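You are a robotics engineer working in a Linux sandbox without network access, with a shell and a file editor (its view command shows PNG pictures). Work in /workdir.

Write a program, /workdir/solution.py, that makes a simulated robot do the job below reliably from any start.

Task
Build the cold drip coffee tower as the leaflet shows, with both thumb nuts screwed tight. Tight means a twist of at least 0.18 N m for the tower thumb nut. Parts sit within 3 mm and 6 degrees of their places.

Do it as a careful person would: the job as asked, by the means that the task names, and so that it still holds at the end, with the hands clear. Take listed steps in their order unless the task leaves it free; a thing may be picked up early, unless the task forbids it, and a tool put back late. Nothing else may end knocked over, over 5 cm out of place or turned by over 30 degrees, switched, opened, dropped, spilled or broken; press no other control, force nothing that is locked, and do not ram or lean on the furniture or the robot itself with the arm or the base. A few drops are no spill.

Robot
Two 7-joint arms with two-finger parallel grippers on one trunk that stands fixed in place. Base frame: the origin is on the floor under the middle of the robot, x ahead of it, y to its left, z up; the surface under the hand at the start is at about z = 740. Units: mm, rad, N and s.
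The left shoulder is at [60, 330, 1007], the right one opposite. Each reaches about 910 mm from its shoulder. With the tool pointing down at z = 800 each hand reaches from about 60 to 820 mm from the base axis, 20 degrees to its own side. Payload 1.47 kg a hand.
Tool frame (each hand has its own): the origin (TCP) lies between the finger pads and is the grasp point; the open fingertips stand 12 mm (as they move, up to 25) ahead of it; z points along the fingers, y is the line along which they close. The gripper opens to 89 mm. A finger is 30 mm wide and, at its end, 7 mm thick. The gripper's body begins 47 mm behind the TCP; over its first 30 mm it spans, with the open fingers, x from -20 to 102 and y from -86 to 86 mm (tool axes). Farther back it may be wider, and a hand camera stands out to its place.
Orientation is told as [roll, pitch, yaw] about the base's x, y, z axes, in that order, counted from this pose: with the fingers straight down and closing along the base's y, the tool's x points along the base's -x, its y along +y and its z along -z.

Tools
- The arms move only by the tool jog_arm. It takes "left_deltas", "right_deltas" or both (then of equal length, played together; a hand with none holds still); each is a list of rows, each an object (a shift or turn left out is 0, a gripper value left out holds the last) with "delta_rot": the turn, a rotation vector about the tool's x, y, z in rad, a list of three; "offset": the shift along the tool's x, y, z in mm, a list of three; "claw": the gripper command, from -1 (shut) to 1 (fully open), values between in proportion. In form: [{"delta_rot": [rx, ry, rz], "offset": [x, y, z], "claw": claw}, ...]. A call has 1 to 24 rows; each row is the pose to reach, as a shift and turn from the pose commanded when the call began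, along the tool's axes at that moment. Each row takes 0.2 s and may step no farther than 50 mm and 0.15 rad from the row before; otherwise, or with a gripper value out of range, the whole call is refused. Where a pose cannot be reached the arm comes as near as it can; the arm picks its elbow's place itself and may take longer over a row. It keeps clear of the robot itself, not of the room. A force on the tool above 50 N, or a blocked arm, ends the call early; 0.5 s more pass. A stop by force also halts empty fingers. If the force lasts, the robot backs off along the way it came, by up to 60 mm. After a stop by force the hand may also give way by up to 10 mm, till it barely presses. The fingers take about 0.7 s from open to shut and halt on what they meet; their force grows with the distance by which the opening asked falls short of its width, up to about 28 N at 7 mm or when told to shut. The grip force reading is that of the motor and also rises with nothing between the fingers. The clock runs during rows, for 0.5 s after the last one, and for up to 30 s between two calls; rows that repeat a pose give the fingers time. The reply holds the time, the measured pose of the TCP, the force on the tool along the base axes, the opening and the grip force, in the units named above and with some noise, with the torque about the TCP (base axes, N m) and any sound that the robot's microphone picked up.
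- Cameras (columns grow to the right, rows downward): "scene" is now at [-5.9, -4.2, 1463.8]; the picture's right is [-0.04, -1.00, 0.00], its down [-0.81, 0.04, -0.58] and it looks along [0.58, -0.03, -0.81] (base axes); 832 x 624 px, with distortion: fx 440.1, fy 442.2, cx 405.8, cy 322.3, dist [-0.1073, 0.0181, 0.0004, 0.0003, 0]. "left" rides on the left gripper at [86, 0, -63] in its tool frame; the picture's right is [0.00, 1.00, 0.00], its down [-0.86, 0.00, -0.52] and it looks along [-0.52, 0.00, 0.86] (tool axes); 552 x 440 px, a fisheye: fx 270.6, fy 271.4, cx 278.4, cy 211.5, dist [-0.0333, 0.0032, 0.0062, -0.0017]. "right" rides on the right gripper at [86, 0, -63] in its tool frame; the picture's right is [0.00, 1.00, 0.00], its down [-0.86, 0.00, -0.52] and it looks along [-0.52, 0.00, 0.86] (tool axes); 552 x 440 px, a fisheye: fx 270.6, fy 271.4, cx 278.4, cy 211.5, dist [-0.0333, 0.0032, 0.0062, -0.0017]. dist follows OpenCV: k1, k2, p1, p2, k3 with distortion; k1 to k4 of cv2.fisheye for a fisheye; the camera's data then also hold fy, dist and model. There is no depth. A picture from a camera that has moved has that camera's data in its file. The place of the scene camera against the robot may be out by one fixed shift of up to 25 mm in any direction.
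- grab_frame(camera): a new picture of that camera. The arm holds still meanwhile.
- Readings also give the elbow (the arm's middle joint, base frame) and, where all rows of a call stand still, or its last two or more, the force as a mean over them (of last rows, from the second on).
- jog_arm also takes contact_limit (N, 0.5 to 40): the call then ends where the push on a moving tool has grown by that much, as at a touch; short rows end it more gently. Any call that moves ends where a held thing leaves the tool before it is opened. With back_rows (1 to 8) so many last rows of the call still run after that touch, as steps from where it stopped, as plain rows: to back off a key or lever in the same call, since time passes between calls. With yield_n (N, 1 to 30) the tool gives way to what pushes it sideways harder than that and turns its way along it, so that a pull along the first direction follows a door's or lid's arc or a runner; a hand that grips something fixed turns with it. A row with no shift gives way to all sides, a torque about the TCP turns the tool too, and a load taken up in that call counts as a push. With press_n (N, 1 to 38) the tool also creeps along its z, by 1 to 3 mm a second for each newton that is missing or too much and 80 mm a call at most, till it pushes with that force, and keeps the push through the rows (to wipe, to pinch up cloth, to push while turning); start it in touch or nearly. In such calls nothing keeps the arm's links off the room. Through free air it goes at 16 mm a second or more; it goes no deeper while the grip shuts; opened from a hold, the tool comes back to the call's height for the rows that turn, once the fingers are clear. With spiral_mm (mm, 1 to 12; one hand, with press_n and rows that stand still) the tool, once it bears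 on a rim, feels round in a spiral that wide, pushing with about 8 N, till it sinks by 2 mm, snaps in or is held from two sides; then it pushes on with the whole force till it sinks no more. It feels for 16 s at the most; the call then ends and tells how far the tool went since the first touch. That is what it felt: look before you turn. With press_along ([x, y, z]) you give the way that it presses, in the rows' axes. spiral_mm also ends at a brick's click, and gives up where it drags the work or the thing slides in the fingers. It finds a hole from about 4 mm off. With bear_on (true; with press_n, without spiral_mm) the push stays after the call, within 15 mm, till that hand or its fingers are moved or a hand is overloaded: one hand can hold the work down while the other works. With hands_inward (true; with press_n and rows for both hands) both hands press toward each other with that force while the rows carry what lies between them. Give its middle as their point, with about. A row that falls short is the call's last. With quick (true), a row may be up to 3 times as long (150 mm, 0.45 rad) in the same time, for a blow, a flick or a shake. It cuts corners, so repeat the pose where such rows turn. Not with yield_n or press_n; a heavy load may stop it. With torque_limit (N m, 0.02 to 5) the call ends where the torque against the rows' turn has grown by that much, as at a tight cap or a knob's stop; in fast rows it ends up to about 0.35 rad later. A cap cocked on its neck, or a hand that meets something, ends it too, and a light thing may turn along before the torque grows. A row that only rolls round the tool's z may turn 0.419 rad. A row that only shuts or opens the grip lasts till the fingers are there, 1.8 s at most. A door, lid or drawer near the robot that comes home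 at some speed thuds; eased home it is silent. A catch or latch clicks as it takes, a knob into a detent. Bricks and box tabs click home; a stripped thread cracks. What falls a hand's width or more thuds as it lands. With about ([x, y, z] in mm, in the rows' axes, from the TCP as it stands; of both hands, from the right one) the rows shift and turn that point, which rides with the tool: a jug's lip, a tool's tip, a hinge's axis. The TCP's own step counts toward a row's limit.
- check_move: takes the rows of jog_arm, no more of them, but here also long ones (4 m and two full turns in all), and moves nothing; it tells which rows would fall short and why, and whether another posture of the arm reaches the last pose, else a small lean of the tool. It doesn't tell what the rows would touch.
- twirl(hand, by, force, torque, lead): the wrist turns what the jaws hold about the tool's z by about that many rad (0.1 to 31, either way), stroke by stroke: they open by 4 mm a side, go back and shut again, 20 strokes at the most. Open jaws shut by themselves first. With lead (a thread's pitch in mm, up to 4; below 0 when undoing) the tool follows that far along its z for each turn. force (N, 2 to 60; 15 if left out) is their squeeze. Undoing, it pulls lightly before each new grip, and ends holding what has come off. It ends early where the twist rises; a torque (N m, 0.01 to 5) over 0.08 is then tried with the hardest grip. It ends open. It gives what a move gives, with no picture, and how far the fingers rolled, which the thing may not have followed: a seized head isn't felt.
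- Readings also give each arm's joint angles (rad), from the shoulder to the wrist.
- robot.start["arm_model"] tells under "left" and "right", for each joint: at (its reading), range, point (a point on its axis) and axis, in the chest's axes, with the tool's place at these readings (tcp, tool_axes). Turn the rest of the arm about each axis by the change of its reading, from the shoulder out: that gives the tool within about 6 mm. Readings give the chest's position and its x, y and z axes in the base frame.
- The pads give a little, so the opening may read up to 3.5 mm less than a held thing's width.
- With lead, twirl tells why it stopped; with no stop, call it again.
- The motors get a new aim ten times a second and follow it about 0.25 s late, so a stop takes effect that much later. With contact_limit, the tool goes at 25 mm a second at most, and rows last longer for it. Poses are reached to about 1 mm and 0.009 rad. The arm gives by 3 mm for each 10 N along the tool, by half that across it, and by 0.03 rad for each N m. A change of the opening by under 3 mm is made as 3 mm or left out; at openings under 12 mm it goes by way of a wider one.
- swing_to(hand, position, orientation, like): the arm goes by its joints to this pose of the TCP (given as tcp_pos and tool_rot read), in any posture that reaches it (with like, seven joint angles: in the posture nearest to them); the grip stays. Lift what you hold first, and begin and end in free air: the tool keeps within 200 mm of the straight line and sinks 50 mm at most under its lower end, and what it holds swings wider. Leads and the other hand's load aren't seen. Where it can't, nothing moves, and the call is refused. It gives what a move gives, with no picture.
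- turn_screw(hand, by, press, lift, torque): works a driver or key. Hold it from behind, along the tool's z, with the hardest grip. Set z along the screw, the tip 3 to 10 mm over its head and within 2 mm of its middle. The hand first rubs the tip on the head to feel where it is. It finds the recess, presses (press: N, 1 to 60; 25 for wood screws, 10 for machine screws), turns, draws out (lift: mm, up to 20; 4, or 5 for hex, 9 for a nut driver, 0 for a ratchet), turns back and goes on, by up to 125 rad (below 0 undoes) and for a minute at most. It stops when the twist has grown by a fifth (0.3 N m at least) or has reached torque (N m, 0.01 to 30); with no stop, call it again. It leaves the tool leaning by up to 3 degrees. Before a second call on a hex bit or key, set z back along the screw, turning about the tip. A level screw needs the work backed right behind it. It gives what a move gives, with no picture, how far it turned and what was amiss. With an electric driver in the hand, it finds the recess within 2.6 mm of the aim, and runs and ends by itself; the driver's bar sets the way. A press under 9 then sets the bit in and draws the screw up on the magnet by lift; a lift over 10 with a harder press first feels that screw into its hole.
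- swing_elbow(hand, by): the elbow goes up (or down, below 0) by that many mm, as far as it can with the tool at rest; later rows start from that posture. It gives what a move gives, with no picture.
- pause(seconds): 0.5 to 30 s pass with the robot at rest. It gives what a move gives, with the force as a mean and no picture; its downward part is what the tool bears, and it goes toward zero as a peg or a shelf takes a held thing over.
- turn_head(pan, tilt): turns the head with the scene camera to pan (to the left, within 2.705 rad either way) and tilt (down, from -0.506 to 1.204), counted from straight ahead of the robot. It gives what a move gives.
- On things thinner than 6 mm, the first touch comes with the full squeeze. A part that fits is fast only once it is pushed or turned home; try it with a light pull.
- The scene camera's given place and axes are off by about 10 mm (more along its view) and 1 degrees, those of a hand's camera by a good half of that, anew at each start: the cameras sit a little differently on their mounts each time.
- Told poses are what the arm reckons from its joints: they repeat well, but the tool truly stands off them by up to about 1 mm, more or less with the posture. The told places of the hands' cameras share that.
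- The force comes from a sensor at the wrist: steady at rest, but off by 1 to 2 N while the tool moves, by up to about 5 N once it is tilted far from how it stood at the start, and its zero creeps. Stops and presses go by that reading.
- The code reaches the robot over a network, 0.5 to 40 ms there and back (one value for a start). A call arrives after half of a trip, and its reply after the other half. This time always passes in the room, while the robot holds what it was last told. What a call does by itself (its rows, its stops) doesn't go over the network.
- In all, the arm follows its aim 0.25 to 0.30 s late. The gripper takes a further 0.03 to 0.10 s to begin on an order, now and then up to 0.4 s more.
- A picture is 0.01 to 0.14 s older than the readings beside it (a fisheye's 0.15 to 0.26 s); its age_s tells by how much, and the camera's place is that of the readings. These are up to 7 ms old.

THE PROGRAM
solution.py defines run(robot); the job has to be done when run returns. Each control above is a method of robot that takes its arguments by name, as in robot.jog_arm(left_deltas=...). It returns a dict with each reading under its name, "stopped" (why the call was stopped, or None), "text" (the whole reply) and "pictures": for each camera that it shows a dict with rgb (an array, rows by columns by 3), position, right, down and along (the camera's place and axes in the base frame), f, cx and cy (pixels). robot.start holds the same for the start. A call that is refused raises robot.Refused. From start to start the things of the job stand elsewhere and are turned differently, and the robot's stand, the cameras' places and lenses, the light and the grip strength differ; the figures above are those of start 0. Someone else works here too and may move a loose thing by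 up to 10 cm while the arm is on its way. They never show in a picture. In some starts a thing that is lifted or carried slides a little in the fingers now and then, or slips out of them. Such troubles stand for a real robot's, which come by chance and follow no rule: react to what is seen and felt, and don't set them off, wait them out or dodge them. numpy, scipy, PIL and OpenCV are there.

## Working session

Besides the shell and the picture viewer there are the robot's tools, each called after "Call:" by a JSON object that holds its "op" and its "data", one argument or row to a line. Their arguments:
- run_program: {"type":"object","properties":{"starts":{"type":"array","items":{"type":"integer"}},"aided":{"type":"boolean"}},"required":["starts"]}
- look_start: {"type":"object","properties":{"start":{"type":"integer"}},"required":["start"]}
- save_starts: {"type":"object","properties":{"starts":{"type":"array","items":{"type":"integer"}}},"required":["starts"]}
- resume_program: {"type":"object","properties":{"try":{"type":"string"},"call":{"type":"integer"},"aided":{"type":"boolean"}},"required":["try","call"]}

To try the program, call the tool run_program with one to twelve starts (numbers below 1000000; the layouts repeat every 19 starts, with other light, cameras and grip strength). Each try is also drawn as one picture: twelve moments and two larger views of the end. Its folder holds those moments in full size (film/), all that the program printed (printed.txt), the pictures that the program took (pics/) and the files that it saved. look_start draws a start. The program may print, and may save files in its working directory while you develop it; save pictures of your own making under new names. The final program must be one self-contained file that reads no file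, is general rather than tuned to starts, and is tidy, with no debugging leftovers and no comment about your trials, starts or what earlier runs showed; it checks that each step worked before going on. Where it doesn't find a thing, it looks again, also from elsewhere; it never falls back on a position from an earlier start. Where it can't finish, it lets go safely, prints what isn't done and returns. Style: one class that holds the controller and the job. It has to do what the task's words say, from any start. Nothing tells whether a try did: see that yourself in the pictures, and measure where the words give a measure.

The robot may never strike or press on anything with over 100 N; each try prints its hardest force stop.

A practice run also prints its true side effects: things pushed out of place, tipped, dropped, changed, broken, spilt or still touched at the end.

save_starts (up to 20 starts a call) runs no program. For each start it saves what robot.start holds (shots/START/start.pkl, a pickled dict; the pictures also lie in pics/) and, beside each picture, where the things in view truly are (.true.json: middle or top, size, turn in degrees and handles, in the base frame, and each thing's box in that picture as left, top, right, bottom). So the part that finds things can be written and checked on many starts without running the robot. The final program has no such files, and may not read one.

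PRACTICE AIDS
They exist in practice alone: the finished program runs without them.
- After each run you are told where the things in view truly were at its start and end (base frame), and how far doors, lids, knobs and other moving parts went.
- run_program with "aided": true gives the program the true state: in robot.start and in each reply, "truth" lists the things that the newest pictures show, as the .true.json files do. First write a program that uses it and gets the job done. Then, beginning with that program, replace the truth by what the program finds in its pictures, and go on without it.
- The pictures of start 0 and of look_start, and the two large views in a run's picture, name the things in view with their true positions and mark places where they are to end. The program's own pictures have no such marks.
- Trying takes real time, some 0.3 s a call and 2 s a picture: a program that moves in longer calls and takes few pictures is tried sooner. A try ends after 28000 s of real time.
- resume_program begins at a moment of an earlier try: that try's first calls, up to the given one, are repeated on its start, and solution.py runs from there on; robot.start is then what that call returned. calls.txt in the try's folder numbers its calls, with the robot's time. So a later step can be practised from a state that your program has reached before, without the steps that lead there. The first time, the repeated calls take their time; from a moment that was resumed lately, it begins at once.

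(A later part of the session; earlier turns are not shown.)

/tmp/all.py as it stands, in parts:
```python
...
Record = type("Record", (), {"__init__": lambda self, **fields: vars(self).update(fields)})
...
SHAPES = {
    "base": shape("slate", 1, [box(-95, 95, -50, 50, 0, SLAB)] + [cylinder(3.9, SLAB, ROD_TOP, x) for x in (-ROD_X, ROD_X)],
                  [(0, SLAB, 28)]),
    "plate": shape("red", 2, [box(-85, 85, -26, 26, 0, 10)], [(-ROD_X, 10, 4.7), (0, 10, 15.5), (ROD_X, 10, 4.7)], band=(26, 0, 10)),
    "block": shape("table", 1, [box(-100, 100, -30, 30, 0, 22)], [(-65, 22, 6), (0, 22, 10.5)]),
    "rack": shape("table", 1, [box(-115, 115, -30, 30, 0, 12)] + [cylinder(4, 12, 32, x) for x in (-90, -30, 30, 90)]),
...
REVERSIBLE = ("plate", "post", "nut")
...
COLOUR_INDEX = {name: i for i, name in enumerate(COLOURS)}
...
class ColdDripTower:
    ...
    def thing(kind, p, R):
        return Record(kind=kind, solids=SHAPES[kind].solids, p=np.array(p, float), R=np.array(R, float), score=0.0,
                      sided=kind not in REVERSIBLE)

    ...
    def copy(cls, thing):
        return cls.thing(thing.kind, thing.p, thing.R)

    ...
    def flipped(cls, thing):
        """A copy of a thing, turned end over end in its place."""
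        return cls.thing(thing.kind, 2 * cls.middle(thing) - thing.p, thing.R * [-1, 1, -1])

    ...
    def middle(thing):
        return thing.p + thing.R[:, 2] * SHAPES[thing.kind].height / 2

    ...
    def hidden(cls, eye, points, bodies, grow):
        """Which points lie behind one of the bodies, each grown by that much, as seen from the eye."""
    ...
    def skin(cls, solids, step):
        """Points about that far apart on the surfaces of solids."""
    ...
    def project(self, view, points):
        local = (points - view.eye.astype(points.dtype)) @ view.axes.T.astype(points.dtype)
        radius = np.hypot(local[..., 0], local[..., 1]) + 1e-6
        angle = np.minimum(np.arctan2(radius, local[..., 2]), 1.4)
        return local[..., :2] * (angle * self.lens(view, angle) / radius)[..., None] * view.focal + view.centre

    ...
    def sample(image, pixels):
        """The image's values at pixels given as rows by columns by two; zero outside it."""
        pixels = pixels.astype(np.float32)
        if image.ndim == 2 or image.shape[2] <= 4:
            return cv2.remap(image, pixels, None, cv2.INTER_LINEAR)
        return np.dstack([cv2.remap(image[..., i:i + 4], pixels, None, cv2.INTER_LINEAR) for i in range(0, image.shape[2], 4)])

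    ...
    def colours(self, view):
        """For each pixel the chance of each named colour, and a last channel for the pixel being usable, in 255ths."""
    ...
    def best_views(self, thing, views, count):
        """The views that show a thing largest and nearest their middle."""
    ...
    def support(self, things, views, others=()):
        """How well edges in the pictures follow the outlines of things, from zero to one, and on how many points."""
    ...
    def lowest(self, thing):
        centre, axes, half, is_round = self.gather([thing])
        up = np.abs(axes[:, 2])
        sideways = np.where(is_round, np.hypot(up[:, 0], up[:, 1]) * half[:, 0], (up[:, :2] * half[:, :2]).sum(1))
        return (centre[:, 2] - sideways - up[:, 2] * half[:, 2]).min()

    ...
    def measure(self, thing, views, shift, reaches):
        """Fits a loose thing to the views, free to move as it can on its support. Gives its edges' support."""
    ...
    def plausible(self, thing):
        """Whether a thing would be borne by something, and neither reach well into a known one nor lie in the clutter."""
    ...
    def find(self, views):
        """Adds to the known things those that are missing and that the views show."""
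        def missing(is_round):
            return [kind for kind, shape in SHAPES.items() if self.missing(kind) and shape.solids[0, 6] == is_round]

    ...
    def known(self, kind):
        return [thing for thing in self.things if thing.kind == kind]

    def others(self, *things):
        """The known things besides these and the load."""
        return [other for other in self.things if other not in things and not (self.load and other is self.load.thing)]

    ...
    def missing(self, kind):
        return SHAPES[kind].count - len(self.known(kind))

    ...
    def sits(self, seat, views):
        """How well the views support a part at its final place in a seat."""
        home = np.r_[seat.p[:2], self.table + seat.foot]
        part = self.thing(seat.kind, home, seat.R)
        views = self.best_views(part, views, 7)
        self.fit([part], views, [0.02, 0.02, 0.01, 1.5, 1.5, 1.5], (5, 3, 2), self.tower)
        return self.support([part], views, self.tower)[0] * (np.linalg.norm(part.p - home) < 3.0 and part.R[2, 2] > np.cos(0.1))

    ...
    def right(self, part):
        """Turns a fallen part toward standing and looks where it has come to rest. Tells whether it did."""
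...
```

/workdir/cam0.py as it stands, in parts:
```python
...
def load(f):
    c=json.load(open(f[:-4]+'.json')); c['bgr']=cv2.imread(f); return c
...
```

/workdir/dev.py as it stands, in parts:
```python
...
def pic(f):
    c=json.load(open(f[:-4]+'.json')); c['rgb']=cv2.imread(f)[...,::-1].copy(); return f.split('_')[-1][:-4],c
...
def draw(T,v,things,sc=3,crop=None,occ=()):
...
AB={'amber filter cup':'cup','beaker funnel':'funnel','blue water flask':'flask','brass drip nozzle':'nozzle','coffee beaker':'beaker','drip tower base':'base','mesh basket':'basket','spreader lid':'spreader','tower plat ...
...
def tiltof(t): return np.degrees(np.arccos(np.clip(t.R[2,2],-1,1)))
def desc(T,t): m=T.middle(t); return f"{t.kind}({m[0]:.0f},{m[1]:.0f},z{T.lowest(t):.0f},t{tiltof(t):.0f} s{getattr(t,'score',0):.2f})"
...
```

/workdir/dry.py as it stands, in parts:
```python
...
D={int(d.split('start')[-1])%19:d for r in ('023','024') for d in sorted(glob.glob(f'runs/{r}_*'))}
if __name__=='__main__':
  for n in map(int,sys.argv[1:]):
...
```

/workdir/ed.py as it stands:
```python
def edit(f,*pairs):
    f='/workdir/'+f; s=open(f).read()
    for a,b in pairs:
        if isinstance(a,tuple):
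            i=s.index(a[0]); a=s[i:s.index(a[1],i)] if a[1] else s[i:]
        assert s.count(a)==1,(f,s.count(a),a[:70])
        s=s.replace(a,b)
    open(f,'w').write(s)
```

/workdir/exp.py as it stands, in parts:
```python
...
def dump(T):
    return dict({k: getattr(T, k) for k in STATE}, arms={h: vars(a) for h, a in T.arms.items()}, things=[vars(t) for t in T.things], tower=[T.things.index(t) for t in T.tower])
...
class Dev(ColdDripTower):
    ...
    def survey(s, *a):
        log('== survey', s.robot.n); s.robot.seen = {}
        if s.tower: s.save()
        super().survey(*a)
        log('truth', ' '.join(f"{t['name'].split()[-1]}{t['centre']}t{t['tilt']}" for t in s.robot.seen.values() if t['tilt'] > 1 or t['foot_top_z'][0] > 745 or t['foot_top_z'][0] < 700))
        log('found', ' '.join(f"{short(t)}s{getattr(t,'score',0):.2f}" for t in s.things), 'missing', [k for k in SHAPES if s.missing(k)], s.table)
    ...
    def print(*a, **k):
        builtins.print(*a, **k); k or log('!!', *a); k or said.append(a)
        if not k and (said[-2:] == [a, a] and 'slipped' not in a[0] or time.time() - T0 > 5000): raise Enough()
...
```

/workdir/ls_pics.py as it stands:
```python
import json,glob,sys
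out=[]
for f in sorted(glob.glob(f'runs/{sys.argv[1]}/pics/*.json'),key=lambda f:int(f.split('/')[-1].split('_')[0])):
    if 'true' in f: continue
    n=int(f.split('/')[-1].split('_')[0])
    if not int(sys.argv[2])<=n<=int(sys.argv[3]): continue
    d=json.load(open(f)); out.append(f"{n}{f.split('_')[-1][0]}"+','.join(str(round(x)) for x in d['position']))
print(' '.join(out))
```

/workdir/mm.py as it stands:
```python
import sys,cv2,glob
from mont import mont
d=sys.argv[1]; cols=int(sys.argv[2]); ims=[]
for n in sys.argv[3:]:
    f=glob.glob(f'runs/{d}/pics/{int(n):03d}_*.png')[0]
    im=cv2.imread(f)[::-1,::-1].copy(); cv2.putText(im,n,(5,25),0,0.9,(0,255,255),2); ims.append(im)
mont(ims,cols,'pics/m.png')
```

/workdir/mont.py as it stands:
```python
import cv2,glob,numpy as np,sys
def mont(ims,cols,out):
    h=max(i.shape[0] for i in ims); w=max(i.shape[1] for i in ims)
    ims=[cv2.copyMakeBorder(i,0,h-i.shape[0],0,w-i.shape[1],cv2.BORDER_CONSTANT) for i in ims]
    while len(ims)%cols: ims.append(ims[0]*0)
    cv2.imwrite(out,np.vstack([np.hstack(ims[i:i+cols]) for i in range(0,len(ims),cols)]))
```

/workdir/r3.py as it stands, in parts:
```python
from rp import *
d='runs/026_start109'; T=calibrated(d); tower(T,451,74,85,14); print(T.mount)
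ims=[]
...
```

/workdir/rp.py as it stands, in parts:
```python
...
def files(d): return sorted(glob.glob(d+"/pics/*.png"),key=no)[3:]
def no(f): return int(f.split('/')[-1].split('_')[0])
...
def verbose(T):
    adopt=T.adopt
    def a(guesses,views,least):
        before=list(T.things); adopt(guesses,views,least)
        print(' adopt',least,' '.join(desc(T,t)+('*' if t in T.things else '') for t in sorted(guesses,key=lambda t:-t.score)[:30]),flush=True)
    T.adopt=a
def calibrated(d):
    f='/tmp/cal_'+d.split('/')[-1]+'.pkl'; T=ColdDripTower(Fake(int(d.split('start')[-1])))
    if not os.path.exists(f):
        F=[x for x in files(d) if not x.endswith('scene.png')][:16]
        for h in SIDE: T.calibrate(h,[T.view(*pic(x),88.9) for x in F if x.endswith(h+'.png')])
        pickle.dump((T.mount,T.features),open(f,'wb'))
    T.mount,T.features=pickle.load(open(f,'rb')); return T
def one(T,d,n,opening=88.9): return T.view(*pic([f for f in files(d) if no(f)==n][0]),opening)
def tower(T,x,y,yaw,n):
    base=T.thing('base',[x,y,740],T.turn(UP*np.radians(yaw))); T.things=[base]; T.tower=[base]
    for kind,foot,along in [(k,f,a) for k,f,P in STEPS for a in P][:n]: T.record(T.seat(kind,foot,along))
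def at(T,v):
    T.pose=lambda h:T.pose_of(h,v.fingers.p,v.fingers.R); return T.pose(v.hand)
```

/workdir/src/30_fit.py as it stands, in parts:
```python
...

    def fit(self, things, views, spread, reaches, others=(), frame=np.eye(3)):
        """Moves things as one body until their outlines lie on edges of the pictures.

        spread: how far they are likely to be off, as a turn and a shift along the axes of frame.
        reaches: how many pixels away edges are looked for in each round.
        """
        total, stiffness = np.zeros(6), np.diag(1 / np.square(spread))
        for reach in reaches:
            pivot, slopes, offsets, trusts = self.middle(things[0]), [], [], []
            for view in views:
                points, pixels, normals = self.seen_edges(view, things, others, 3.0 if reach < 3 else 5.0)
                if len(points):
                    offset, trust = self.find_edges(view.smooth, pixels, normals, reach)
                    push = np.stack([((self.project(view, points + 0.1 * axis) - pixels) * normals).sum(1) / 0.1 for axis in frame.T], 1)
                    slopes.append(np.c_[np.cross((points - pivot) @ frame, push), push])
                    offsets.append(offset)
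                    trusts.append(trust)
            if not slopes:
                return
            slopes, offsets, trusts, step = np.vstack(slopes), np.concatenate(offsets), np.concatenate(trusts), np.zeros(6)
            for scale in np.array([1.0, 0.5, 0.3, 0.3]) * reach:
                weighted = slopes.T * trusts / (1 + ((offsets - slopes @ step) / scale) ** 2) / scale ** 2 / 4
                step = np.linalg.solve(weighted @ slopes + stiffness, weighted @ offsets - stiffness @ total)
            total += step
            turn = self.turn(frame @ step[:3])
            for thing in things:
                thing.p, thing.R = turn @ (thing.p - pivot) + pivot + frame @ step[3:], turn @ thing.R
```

View /workdir/pics/m.png

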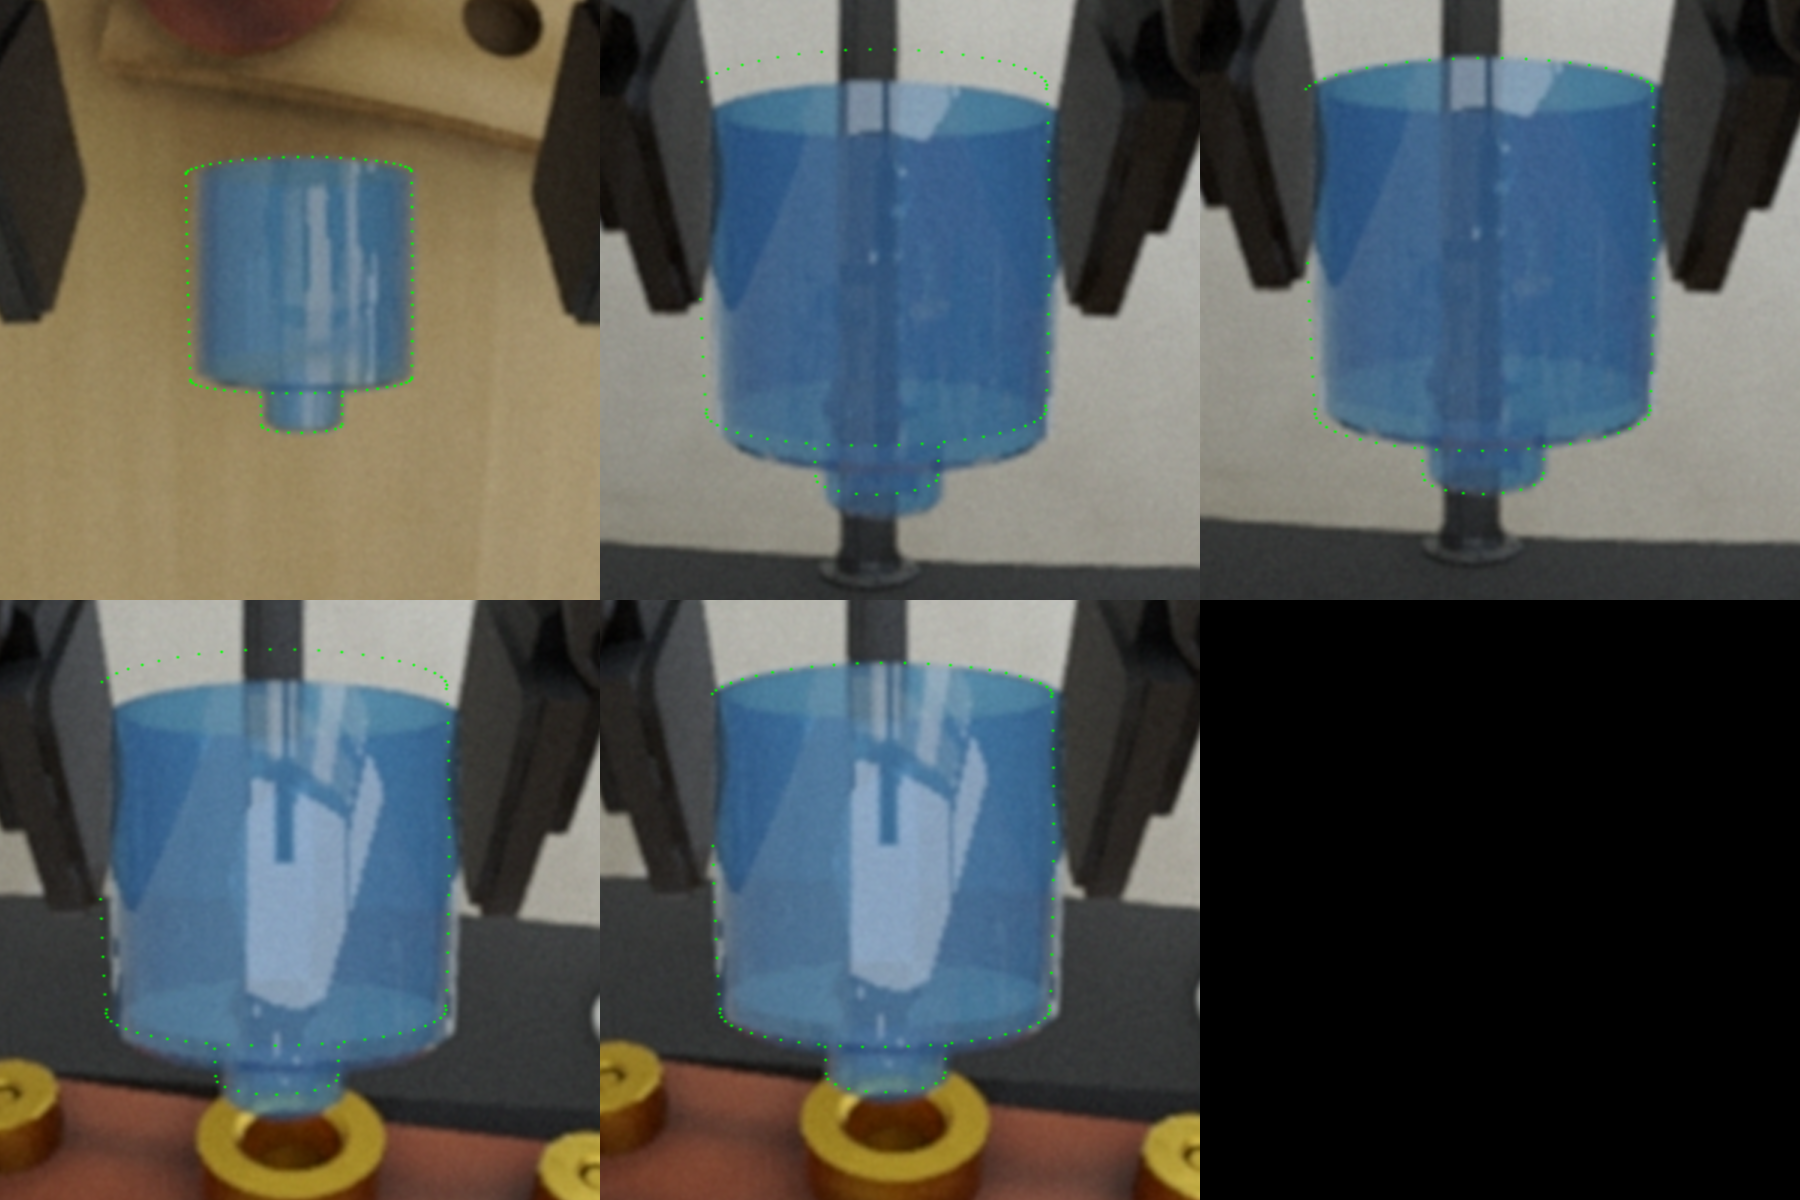

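```bash
cd /workdir && export OMP_NUM_THREADS=1
cat > r4.py <<'EOF'
from rp import *
d='runs/026_start109'; T=calibrated(d); tower(T,451,74,85,14)
for a,b in ((705,737),(762,795)):
    T=calibrated(d); tower(T,451,74,85,14)
    V=[one(T,d,no(f)) for f in files(d) if a<=no(f)<=b]; verbose(T); T.find(V)
    t=T.known('flask')[0]; print(desc(T,t),t.R[:,2]); T.things.remove(t)
    for off in (0,10):
        f=T.flipped(t); f.p+=t.R[:,2]*off; f.score=T.measure(f,V,4.0,(4,3,2)); print(' flipped',off,desc(T,f))
    if a==762:
        v=one(T,d,801,72)
        for x in (t,f): x=T.copy(x); x.score=T.measure(x,[v],4.0,(8,5,3,2)); print('close',desc(T,x),x.R[:,2])
        mont([draw(T,v,[x],4,400) for x in (t,f) for v in T.best_views(t,V,4)],4,'pics/m.png')
EOF
time python r4.py | cut -c1-900
```

```text
 adopt 0.38 rack(540,330,z738,t0 s0.53)* block(421,-153,z740,t0 s0.51)* block(537,345,z737,t0 s0.25) block(537,308,z737,t0 s0.24) rack(269,-35,z739,t0 s0.12) rack(267,406,z738,t0 s0.11) block(272,176,z740,t0 s0.10) rack(267,543,z739,t0 s0.10)
 adopt 0.3 lid(410,-220,z759,t3 s0.47)* lid(410,-220,z761,t0 s0.46) lid(410,-220,z761,t0 s0.46) flask(601,-60,z740,t35 s0.45)* flask(601,-60,z741,t36 s0.44) flask(601,-60,z740,t36 s0.44) flask(601,-60,z741,t36 s0.44) flask(601,-60,z741,t36 s0.44) flask(605,-54,z741,t144 s0.37) flask(605,-54,z741,t144 s0.36) flask(605,-54,z741,t144 s0.36) flask(605,-55,z741,t144 s0.36) lid(410,-220,z753,t173 s0.33) lid(410,-220,z751,t178 s0.33) lid(410,-220,z751,t178 s0.32) flask(936,-406,z739,t30 s0.31) flask(609,-52,z740,t74 s0.28) lid(841,332,z730,t39 s0.21) flask(610,-56,z745,t176 s0.20) lid(838,332,z739,t138 s0.19) flask(950,-406,z731,t144 s0.19) lid(810,528,z737,t13 s0.19) lid(844,378,z739,t103 s0.19) lid(840,509,z741,t23 s0.19) lid(692,-312,z740,t144 s0.18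) flask(604,-59,z739,t0 s0.18) lid(853,372,z739,t81 s0.17) flask(609,-67,z740,t91 s0.17) lid(807,526,z740,t161 s0.17) flask(609,-50,z740,t180 s0.
 adopt 0.38 
flask(601,-60,z740,t35 s0.45) [0.3  0.49 0.82]
 flipped 0 flask(603,-63,z732,t143 s0.23)
 flipped 10 flask(605,-54,z740,t144 s0.35)
 adopt 0.38 rack(540,330,z738,t0 s0.45)* rack(540,303,z739,t0 s0.32) block(539,353,z738,t0 s0.25) block(539,309,z738,t0 s0.24) rack(268,543,z740,t0 s0.14) rack(353,628,z740,t0 s0.14) block(273,547,z739,t0 s0.12) block(343,619,z738,t0 s0.10)
 adopt 0.3 lid(409,-220,z759,t4 s0.53)* lid(409,-220,z759,t4 s0.52) lid(409,-220,z759,t4 s0.52) lid(410,-220,z759,t4 s0.51) lid(410,-220,z759,t4 s0.51) flask(534,-128,z738,t89 s0.50)* flask(534,-128,z738,t90 s0.50) flask(534,-128,z738,t90 s0.50) flask(534,-128,z739,t90 s0.49) lid(410,-220,z756,t8 s0.48) flask(534,-139,z739,t91 s0.43) flask(534,-139,z739,t90 s0.42) lid(409,-221,z751,t176 s0.38) lid(409,-221,z751,t176 s0.38) lid(410,-221,z752,t175 s0.37) lid(410,-221,z751,t175 s0.37) lid(410,-221,z751,t176 s0.37) lid(409,-220,z750,t173 s0.37) flask(534,-140,z738,t95 s0.35) flask(528,-134,z740,t76 s0.30) flask(533,-128,z739,t30 s0.23) lid(840,345,z730,t35 s0.20) flask(534,-129,z738,t91 s0.20) lid(786,500,z740,t142 s0.19) flask(533,-127,z731,t151 s0.19) flask(532,-133,z740,t180 s0.19) flask(532,-133,z740,t180 s0.18) lid(841,347,z738,t138 s0.18) flask(528,-134,z737,t105 s0.17) lid(789,505,z73
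 adopt 0.38 
flask(534,-128,z738,t89 s0.50) [ 0.01 -1.    0.01]
 flipped 0 flask(534,-129,z739,t91 s0.19)
 flipped 10 flask(534,-140,z739,t90 s0.41)
close flask(534,-128,z738,t90 s0.57) [ 0.   -1.    0.01]
close flask(534,-140,z738,t91 s0.50) [-0.    1.   -0.01]
real	2m13.143s
user	2m12.319s
sys	0m0.538s
```

View /workdir/pics/m.png

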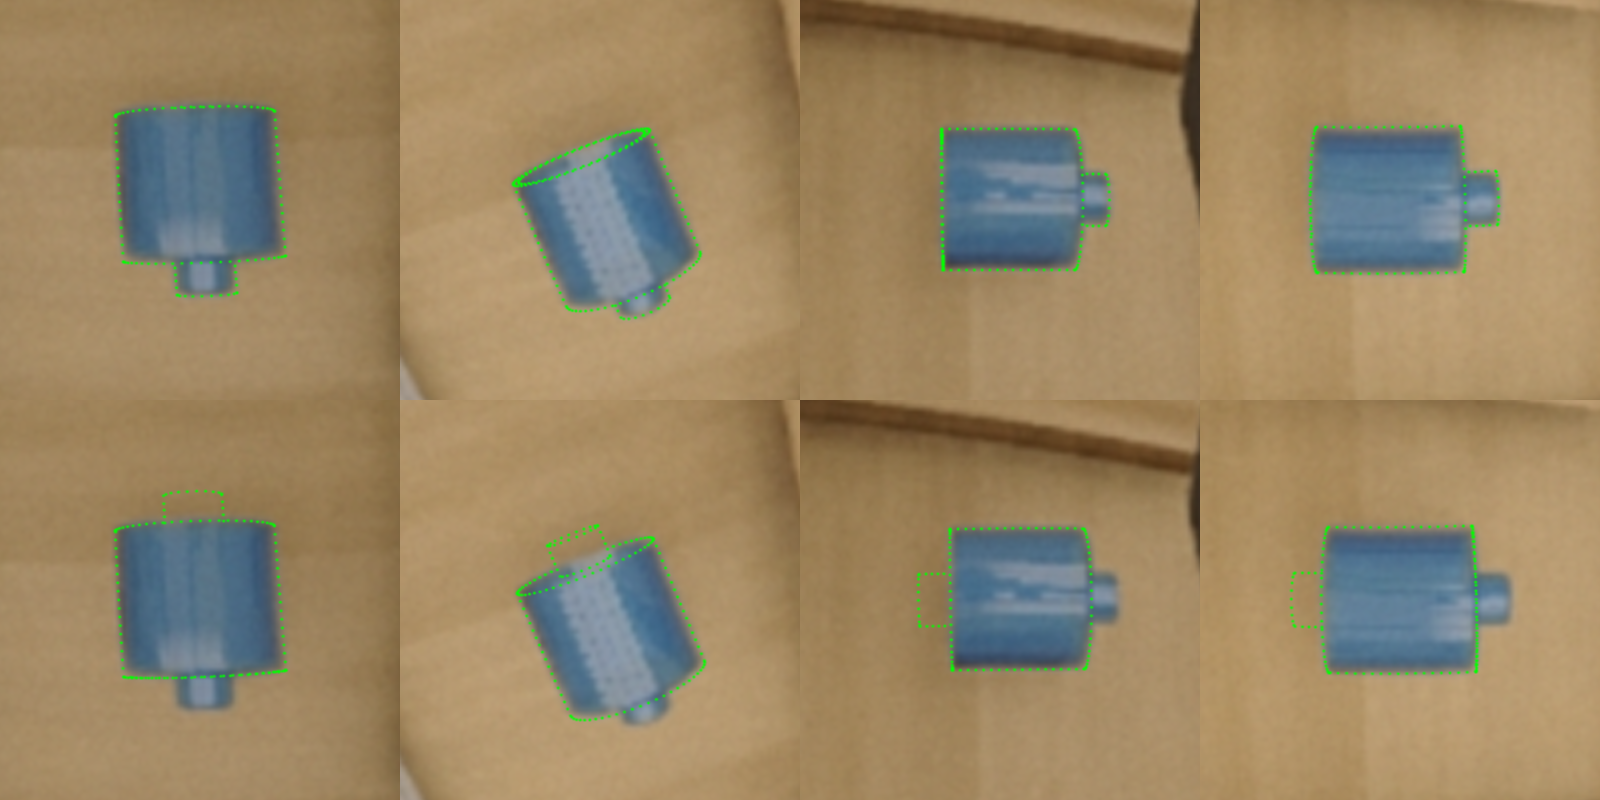

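```bash
cd /workdir && export OMP_NUM_THREADS=1
cat > r5.py <<'EOF'
from rp import *
d='runs/026_start110'; T=calibrated(d); S=pickle.load(open('/tmp/s110.pkl','rb')); T.things=[Record(**t) for t in S['things']]
ims=[]
for n,kind,op in ((98,'beaker',72),(370,'lid',34)):
    v=one(T,d,n,op); t=T.known(kind)[0]; print(n,at(T,v),desc(T,t),T.support([t],[v],T.others(t)))
    ims.append(draw(T,v,[t],1.5))
    t.score=T.measure(t,[v],4.0,(8,5,3,2)); print(desc(T,t)); ims.append(draw(T,v,[t],4,660))
mont(ims,2,'pics/m.png')
EOF
time python r5.py | cut -c1-900
```

```text
98 [477.05 149.22 837.87   3.92   0.     0.  ] beaker(495,212,z740,t0 s0.33) (np.float64(0.018261254024216498), 121)
beaker(495,212,z740,t0 s0.02)
370 [ 435.35 -141.61  856.07    2.55   -0.     -0.  ] lid(519,-254,z762,t0 s0.54) (np.float64(0.1514520458470974), 43)
lid(521,-252,z762,t0 s0.24)
real	0m2.874s
user	0m3.066s
sys	0m0.243s
```

View /workdir/pics/m.png

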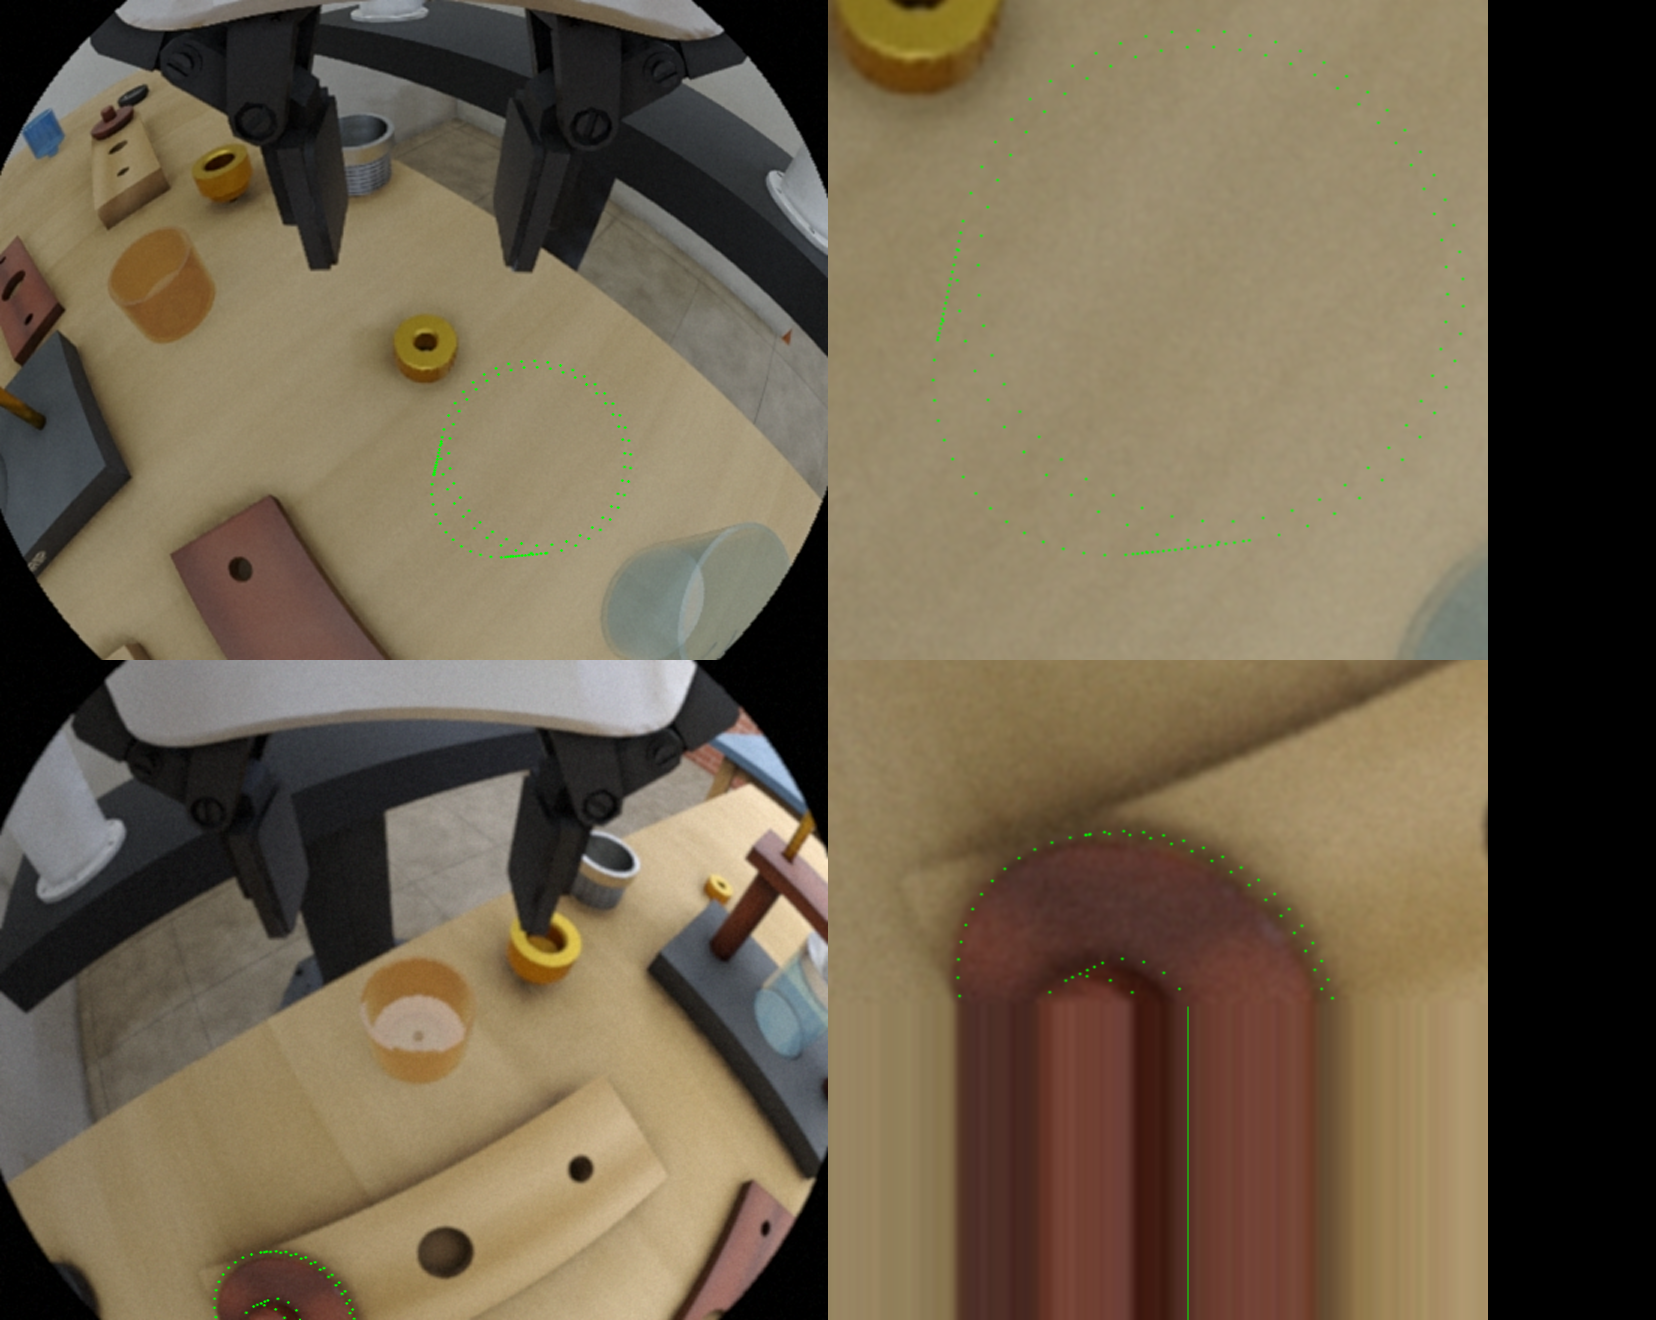

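```bash
cd /workdir && export OMP_NUM_THREADS=1 && rm -rf src_bak9 && cp -r src src_bak9 && python - <<'EOF'
from ed import edit
edit('src/30_fit.py',
('''    def fit(self, things, views, spread''','''    def hue(self, thing, views):
        """How much of what the pictures show of a thing has its colour, from zero to one."""
        points = np.vstack([(self.skin(solid[None], 7.0) - solid[:3]) * 0.75 + solid[:3] for solid in thing.solids]) @ thing.R.T + thing.p
        total = np.array([0.0, 1.0])
        for view in self.best_views(thing, views, 7):
            shown = points[~self.hidden(view.eye, points, self.others(thing), 0.0)]
            if len(shown):
                total += self.sample(self.colours(view)[..., [COLOUR_INDEX[SHAPES[thing.kind].colour], -1]], self.project(view, shown)[None])[0].sum(0)
        return total[0] / total[1]

    def fit(self, things, views, spread'''))
EOF
ls shots/3 shots/3/pics; cat >> rp.py <<'EOF'
def layout_truth(start):
    out=[]; L=start%19
    items=[t for f in glob.glob(f'shots/{L}/**/*.true.json',recursive=True) for t in (lambda j:j if isinstance(j,list) else j.get('truth',j.get('things')))(json.load(open(f)))]
    for t in items:
        if t['name'] in AB and not any(o['kind']==AB[t['name']] and np.linalg.norm(np.subtract(o['centre'],t['centre']))<4 for o in out): out.append(dict(t,kind=AB[t['name']]))
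    return out
RUNS=sorted(d for d in glob.glob('runs/*_start*') if d[5:8] in ('019','020','021','022','023','024','025','026') and os.path.exists(d+'/pics') and len(os.listdir(d+'/pics'))>60)
def first_views(T,d): return [T.view(*pic(x),88.9) for x in [x for x in files(d) if not x.endswith('scene.png')][:16]]
EOF
python -c "
from rp import *
print(len(RUNS)); print([(t['kind'],t['centre'],t['tilt']) for t in layout_truth(110)]); print([len(layout_truth(i)) for i in range(19)])"
```

```text
shots/3:
pics
start.pkl

shots/3/pics:
000_left.json
000_left.png
000_left.true.json
000_right.json
000_right.png
000_right.true.json
000_scene.json
000_scene.png
000_scene.true.json
82
[('base', [712.0, 57.0, 842.0], 0), ('beaker', [496.0, 212.0, 767.0], 0), ('funnel', [456.0, 487.0, 747.0], 0), ('cup', [548.0, 43.0, 761.0], 0), ('basket', [413.0, 30.0, 758.0], 0), ('spreader', [473.0, -395.0, 748.0], 0), ('nozzle', [481.0, -21.0, 756.0], 0), ('flask', [609.0, -413.0, 771.0], 0), ('lid', [520.0, -255.0, 775.0], 0), ('post', [556.0, 458.0, 777.0], 0), ('post', [794.0, 152.0, 777.0], 0), ('post', [510.0, 393.0, 777.0], 0), ('post', [611.0, 272.0, 760.0], 90), ('plate', [600.0, 235.0, 745.0], 0), ('plate', [666.0, -116.0, 745.0], 0), ('nut', [572.0, 362.0, 747.0], 0)]
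[16, 16, 16, 16, 16, 16, 16, 16, 16, 16, 16, 16, 16, 16, 16, 16, 16, 16, 16]
```

```bash
cd /workdir && export OMP_NUM_THREADS=1 && mkdir -p /tmp/g && cat > c1.py <<'EOF'
from rp import *
def is_true(T,x,tr):
    for t in tr:
        if t['kind']==x.kind and np.linalg.norm(T.middle(x)[:2]-t['centre'][:2])<(9 if t['tilt'] else 5) and abs(T.lowest(x)-t['foot_top_z'][0])<5 and (abs(tiltof(x)-t['tilt'])<9 or x.kind in REVERSIBLE and abs(180-tiltof(x)-t['tilt'])<9): return 2
    return int(any(t['kind']==x.kind and np.linalg.norm(T.middle(x)[:2]-t['centre'][:2])<35 for t in tr))
if __name__=='__main__':
  for d in RUNS[int(sys.argv[1])::2][::-1]:
    try:
        T=calibrated(d); V=first_views(T,d); tr=layout_truth(int(d.split('start')[-1])); rec=[]
        adopt=T.adopt
        def a(guesses,views,least):
            adopt(guesses,views,least)
            for x in guesses: rec.append(dict(kind=x.kind,desc=desc(T,x),score=x.score,hue=T.hue(x,views),true=is_true(T,x,tr),taken=x in T.things,plaus=T.plausible(x),least=least,tilt=tiltof(x)))
        T.adopt=a; T.find(V)
        miss=[t for t in tr if not any(x.kind==t['kind'] and is_true(T,x,[t])==2 for x in T.things)]
        pickle.dump(dict(rec=rec,things=[vars(t) for t in T.things],top=T.top),open('/tmp/g/'+d[5:]+'.pkl','wb'))
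        print(d[5:],'MISS',[(t['kind'],t['centre'],t['tilt']) for t in miss],'odd',[desc(T,x) for x in T.things if is_true(T,x,tr)<2 and x.kind not in('rack','block','nut')],[k for k in SHAPES if T.missing(k)],flush=True)
    except Exception as e: print(d,repr(e),flush=True)
EOF
(python c1.py 0 > /tmp/c1_0.txt 2>&1 &) ; (python c1.py 1 > /tmp/c1_1.txt 2>&1 &) ; sleep 2; grep -h -A3 "gauge" runs/025_start39/log.txt | head -24
```

```text
  gauge beaker[ 611.9 -150.7  886.2]t0.3 s0.50 n106
  gauge beaker[ 612.4 -150.8  886.8]t0.7 s0.53 n106
  load [ 1.7  0.2 55.7] change [ 0.3  0.2 -0.7]
  fit_tower base[ 612.6 -149.8  740. ]t0.0 s0.75 n417
  seat [ 612.6 -149.8  756. ] yaw 1.574
--
  gauge beaker[ 612.7 -149.5  769.1]t0.2 s0.43 n106
  gauge beaker[ 613.1 -149.4  769.9]t0.8 s0.44 n105
  load [ 1.1  0.3 55.3] change [-0.6  0.2 -0.5]
  fit_tower base[ 612.4 -149.8  740. ]t0.0 s0.56 n665
  seat [ 612.6 -149.8  756. ] yaw 1.574
--
  gauge funnel[ 611.  -150.   937.8]t0.2 s0.59 n74
  gauge funnel[ 612.6 -150.   937.5]t0.5 s0.62 n73
  load [16.9  0.2 32. ] change [0.4 0.2 0.8]
  fit_tower base[ 608.8 -149.8  740. ]t0.0 s0.53 n369
  seat [ 609.3 -150.   805. ] yaw 1.572
--
  gauge funnel[ 609.3 -149.7  818. ]t0.4 s0.58 n74
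  gauge funnel[ 611.2 -149.7  817.6]t0.3 s0.57 n73
  load [16.4  0.1 32. ] change [-0.5 -0.1 -0.1]
  fit_tower base[ 608.6 -149.9  740. ]t0.0 s0.46 n742
  seat [ 609.7 -150.1  805. ] yaw 1.573
--
```

```bash
cd /workdir && cat ov.py; python - <<'EOF'
import glob,re,numpy as np
rows=[]
for f in sorted(glob.glob('runs/02[345]_*/log.txt')):
    L=open(f).read().split('\n'); pic=None
    for i,l in enumerate(L):
        m=re.search(r'pic \w+ no\.(\d+)',l)
        if m: pic=int(m.group(1))
        if l.startswith('  gauge') and L[i+1].startswith('  gauge'):
            g=[re.match(r'  gauge (\w+)\[(.*)\]t(\S+) s(\S+) n(\d+)',x).groups() for x in L[i:i+2]]
            ch=re.search(r'change \[(.*)\]',L[i+2]); ch=np.array(ch.group(1).split(),float) if ch else None
            rows.append((f[5:16],pic,g[0][0],float(g[0][3]),float(g[1][3]),float(g[0][2]),float(g[1][2]),ch))
print(len(rows))
for k in sorted({r[2] for r in rows}):
    s=np.array([max(r[3],r[4]) for r in rows if r[2]==k]); print(k,len(s),np.percentile(s,[0,5,50]).round(2))
for r in rows:
    if r[7] is None or np.linalg.norm(r[7])>3 or r[3]<0.3: print(*r)
EOF
```

```text
from dev import *
def looked(d,n):
    f=sorted(glob.glob(f'{d}/pics/*.png'))[2+n]; st=pickle.load(open(f'{d}/look_{n}.pkl','rb'))
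    T=ColdDripTower(Fake(0)); T.mount=st['mount']; T.things=[Record(**t) for t in st['things']]; T.tower=[T.things[i] for i in st['tower']]
    for t in T.things: t.solids=SHAPES[t.kind].solids
    v=T.view(*pic(f),st['opening']); F=v.fingers
    part=min(T.loose(),key=lambda t:np.linalg.norm(T.middle(t)-F.p))
    pose=T.pose_of(v.hand,F.p,F.R); T.pose=lambda h:pose.copy()
    T.load=Record(hand=v.hand,thing=part,R=F.R.T@part.R,p=F.R.T@(part.p-F.p))
    return T,v,part
def near(T,v,things,at,sc=4,crop=440):
    im=draw(T,v,things,sc); c=(T.project(v,at[None])[0]+.5)*sc; c=np.array(im.shape[1::-1])-c
    return cv2.getRectSubPix(im,(crop,crop),(float(round(c[0])),float(round(c[1]))))
if __name__=='__main__':
    d=glob.glob(f'runs/{sys.argv[1]}*')[0]; sc=float(sys.argv[2]); ims=[]
    for n in map(int,sys.argv[3:]):
        T,v,part=looked(d,n); im=near(T,v,[part]+T.tower,T.middle(part),sc); cv2.putText(im,f'{n} {part.kind}',(5,20),0,.6,(0,0,255),2); ims.append(im)
    while len(ims)%3 and len(ims)>3: ims.append(ims[0]*0)
    cv2.imwrite('/tmp/o.png',np.vstack([np.hstack(ims[i:i+3]) for i in range(0,len(ims),3)]))
1228
basket 72 [0.46 0.52 0.59]
beaker 73 [0.38 0.42 0.54]
cup 76 [0.4  0.43 0.54]
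flask 84 [0.37 0.44 0.56]
funnel 74 [0.51 0.58 0.66]
lid 75 [0.32 0.38 0.45]
nozzle 82 [0.41 0.44 0.52]
nut 169 [0.4  0.44 0.51]
plate 156 [0.67 0.71 0.77]
post 293 [0.44 0.53 0.72]
spreader 74 [0.34 0.37 0.49]
023_start19 50 spreader 0.27 0.37 0.0 2.5 [ 0.3  0.5 -0.5]
023_start25 18 beaker 0.23 0.41 0.1 0.5 [-2.4  0.1 -0.9]
023_start31 123 lid 0.25 0.39 0.3 1.1 [-0.7  0.1 -1.5]
023_start34 151 flask 0.23 0.37 0.1 0.9 [-2.9  0.1  0.4]
023_start35 44 post 0.34 0.74 0.1 1.0 [ 1.1 -0.   4.8]
023_start36 120 plate 0.16 0.76 0.4 0.1 [-0.2 -0.6  5.8]
024_start21 55 plate 0.25 0.75 0.3 3.8 [1.3 0.4 4.2]
024_start26 46 basket 0.35 0.62 0.2 1.2 [-1.6  0.3  4.5]
024_start29 89 plate 0.2 0.75 0.3 5.5 [ 1.1 -0.5  6. ]
024_start47 67 spreader 0.27 0.38 0.2 2.5 [0.2 0.7 0.7]
025_start41 114 plate 0.22 0.76 0.1 4.2 [0.8 0.7 3.9]
025_start41 139 basket 0.24 0.59 0.1 1.3 [-4.   0.   0.6]
025_start49 166 lid 0.35 0.43 0.2 4.5 [-1.7  0.1  9.5]
025_start50 87 lid 0.27 0.32 0.1 1.6 [ 0.  -0.5  0. ]
025_start52 101 flask 0.21 0.58 0.5 0.2 [-0.4 -0.   2.4]
025_start54 83 spreader 0.28 0.36 0.3 5.6 [ 0.2 -0.2  1.1]
```

```bash
cd /workdir && export OMP_NUM_THREADS=1 && cat > r6.py <<'EOF'
from rp import *
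d='runs/026_start109'; T=calibrated(d); tower(T,451,74,85,8)
ims=[]
for n in (339,346,348,350,362,368):
    v=one(T,d,n,20); print(n,at(T,v)); ims.append(draw(T,v,T.tower[:1],1))
mont(ims,3,'pics/m.png')
EOF
python r6.py; cat /tmp/c1_*.txt | cut -c1-250
```

```text
339 [340.36 506.89 890.22   3.54  -0.    -0.  ]
346 [ 443.92  182.66 1045.47    3.44   -0.      0.  ]
348 [ 458.64  139.46 1046.9     3.44   -0.      0.  ]
350 [ 461.91  142.31 1034.85    3.44    0.01   -0.01]
362 [302.33  21.55 893.51   3.53   0.01   0.  ]
368 [607.33 103.46 892.76   3.53   0.02  -0.  ]
026_start110 MISS [('post', [611.0, 272.0, 760.0], 90)] odd [] ['post']
026_start111 MISS [] odd [] []
```

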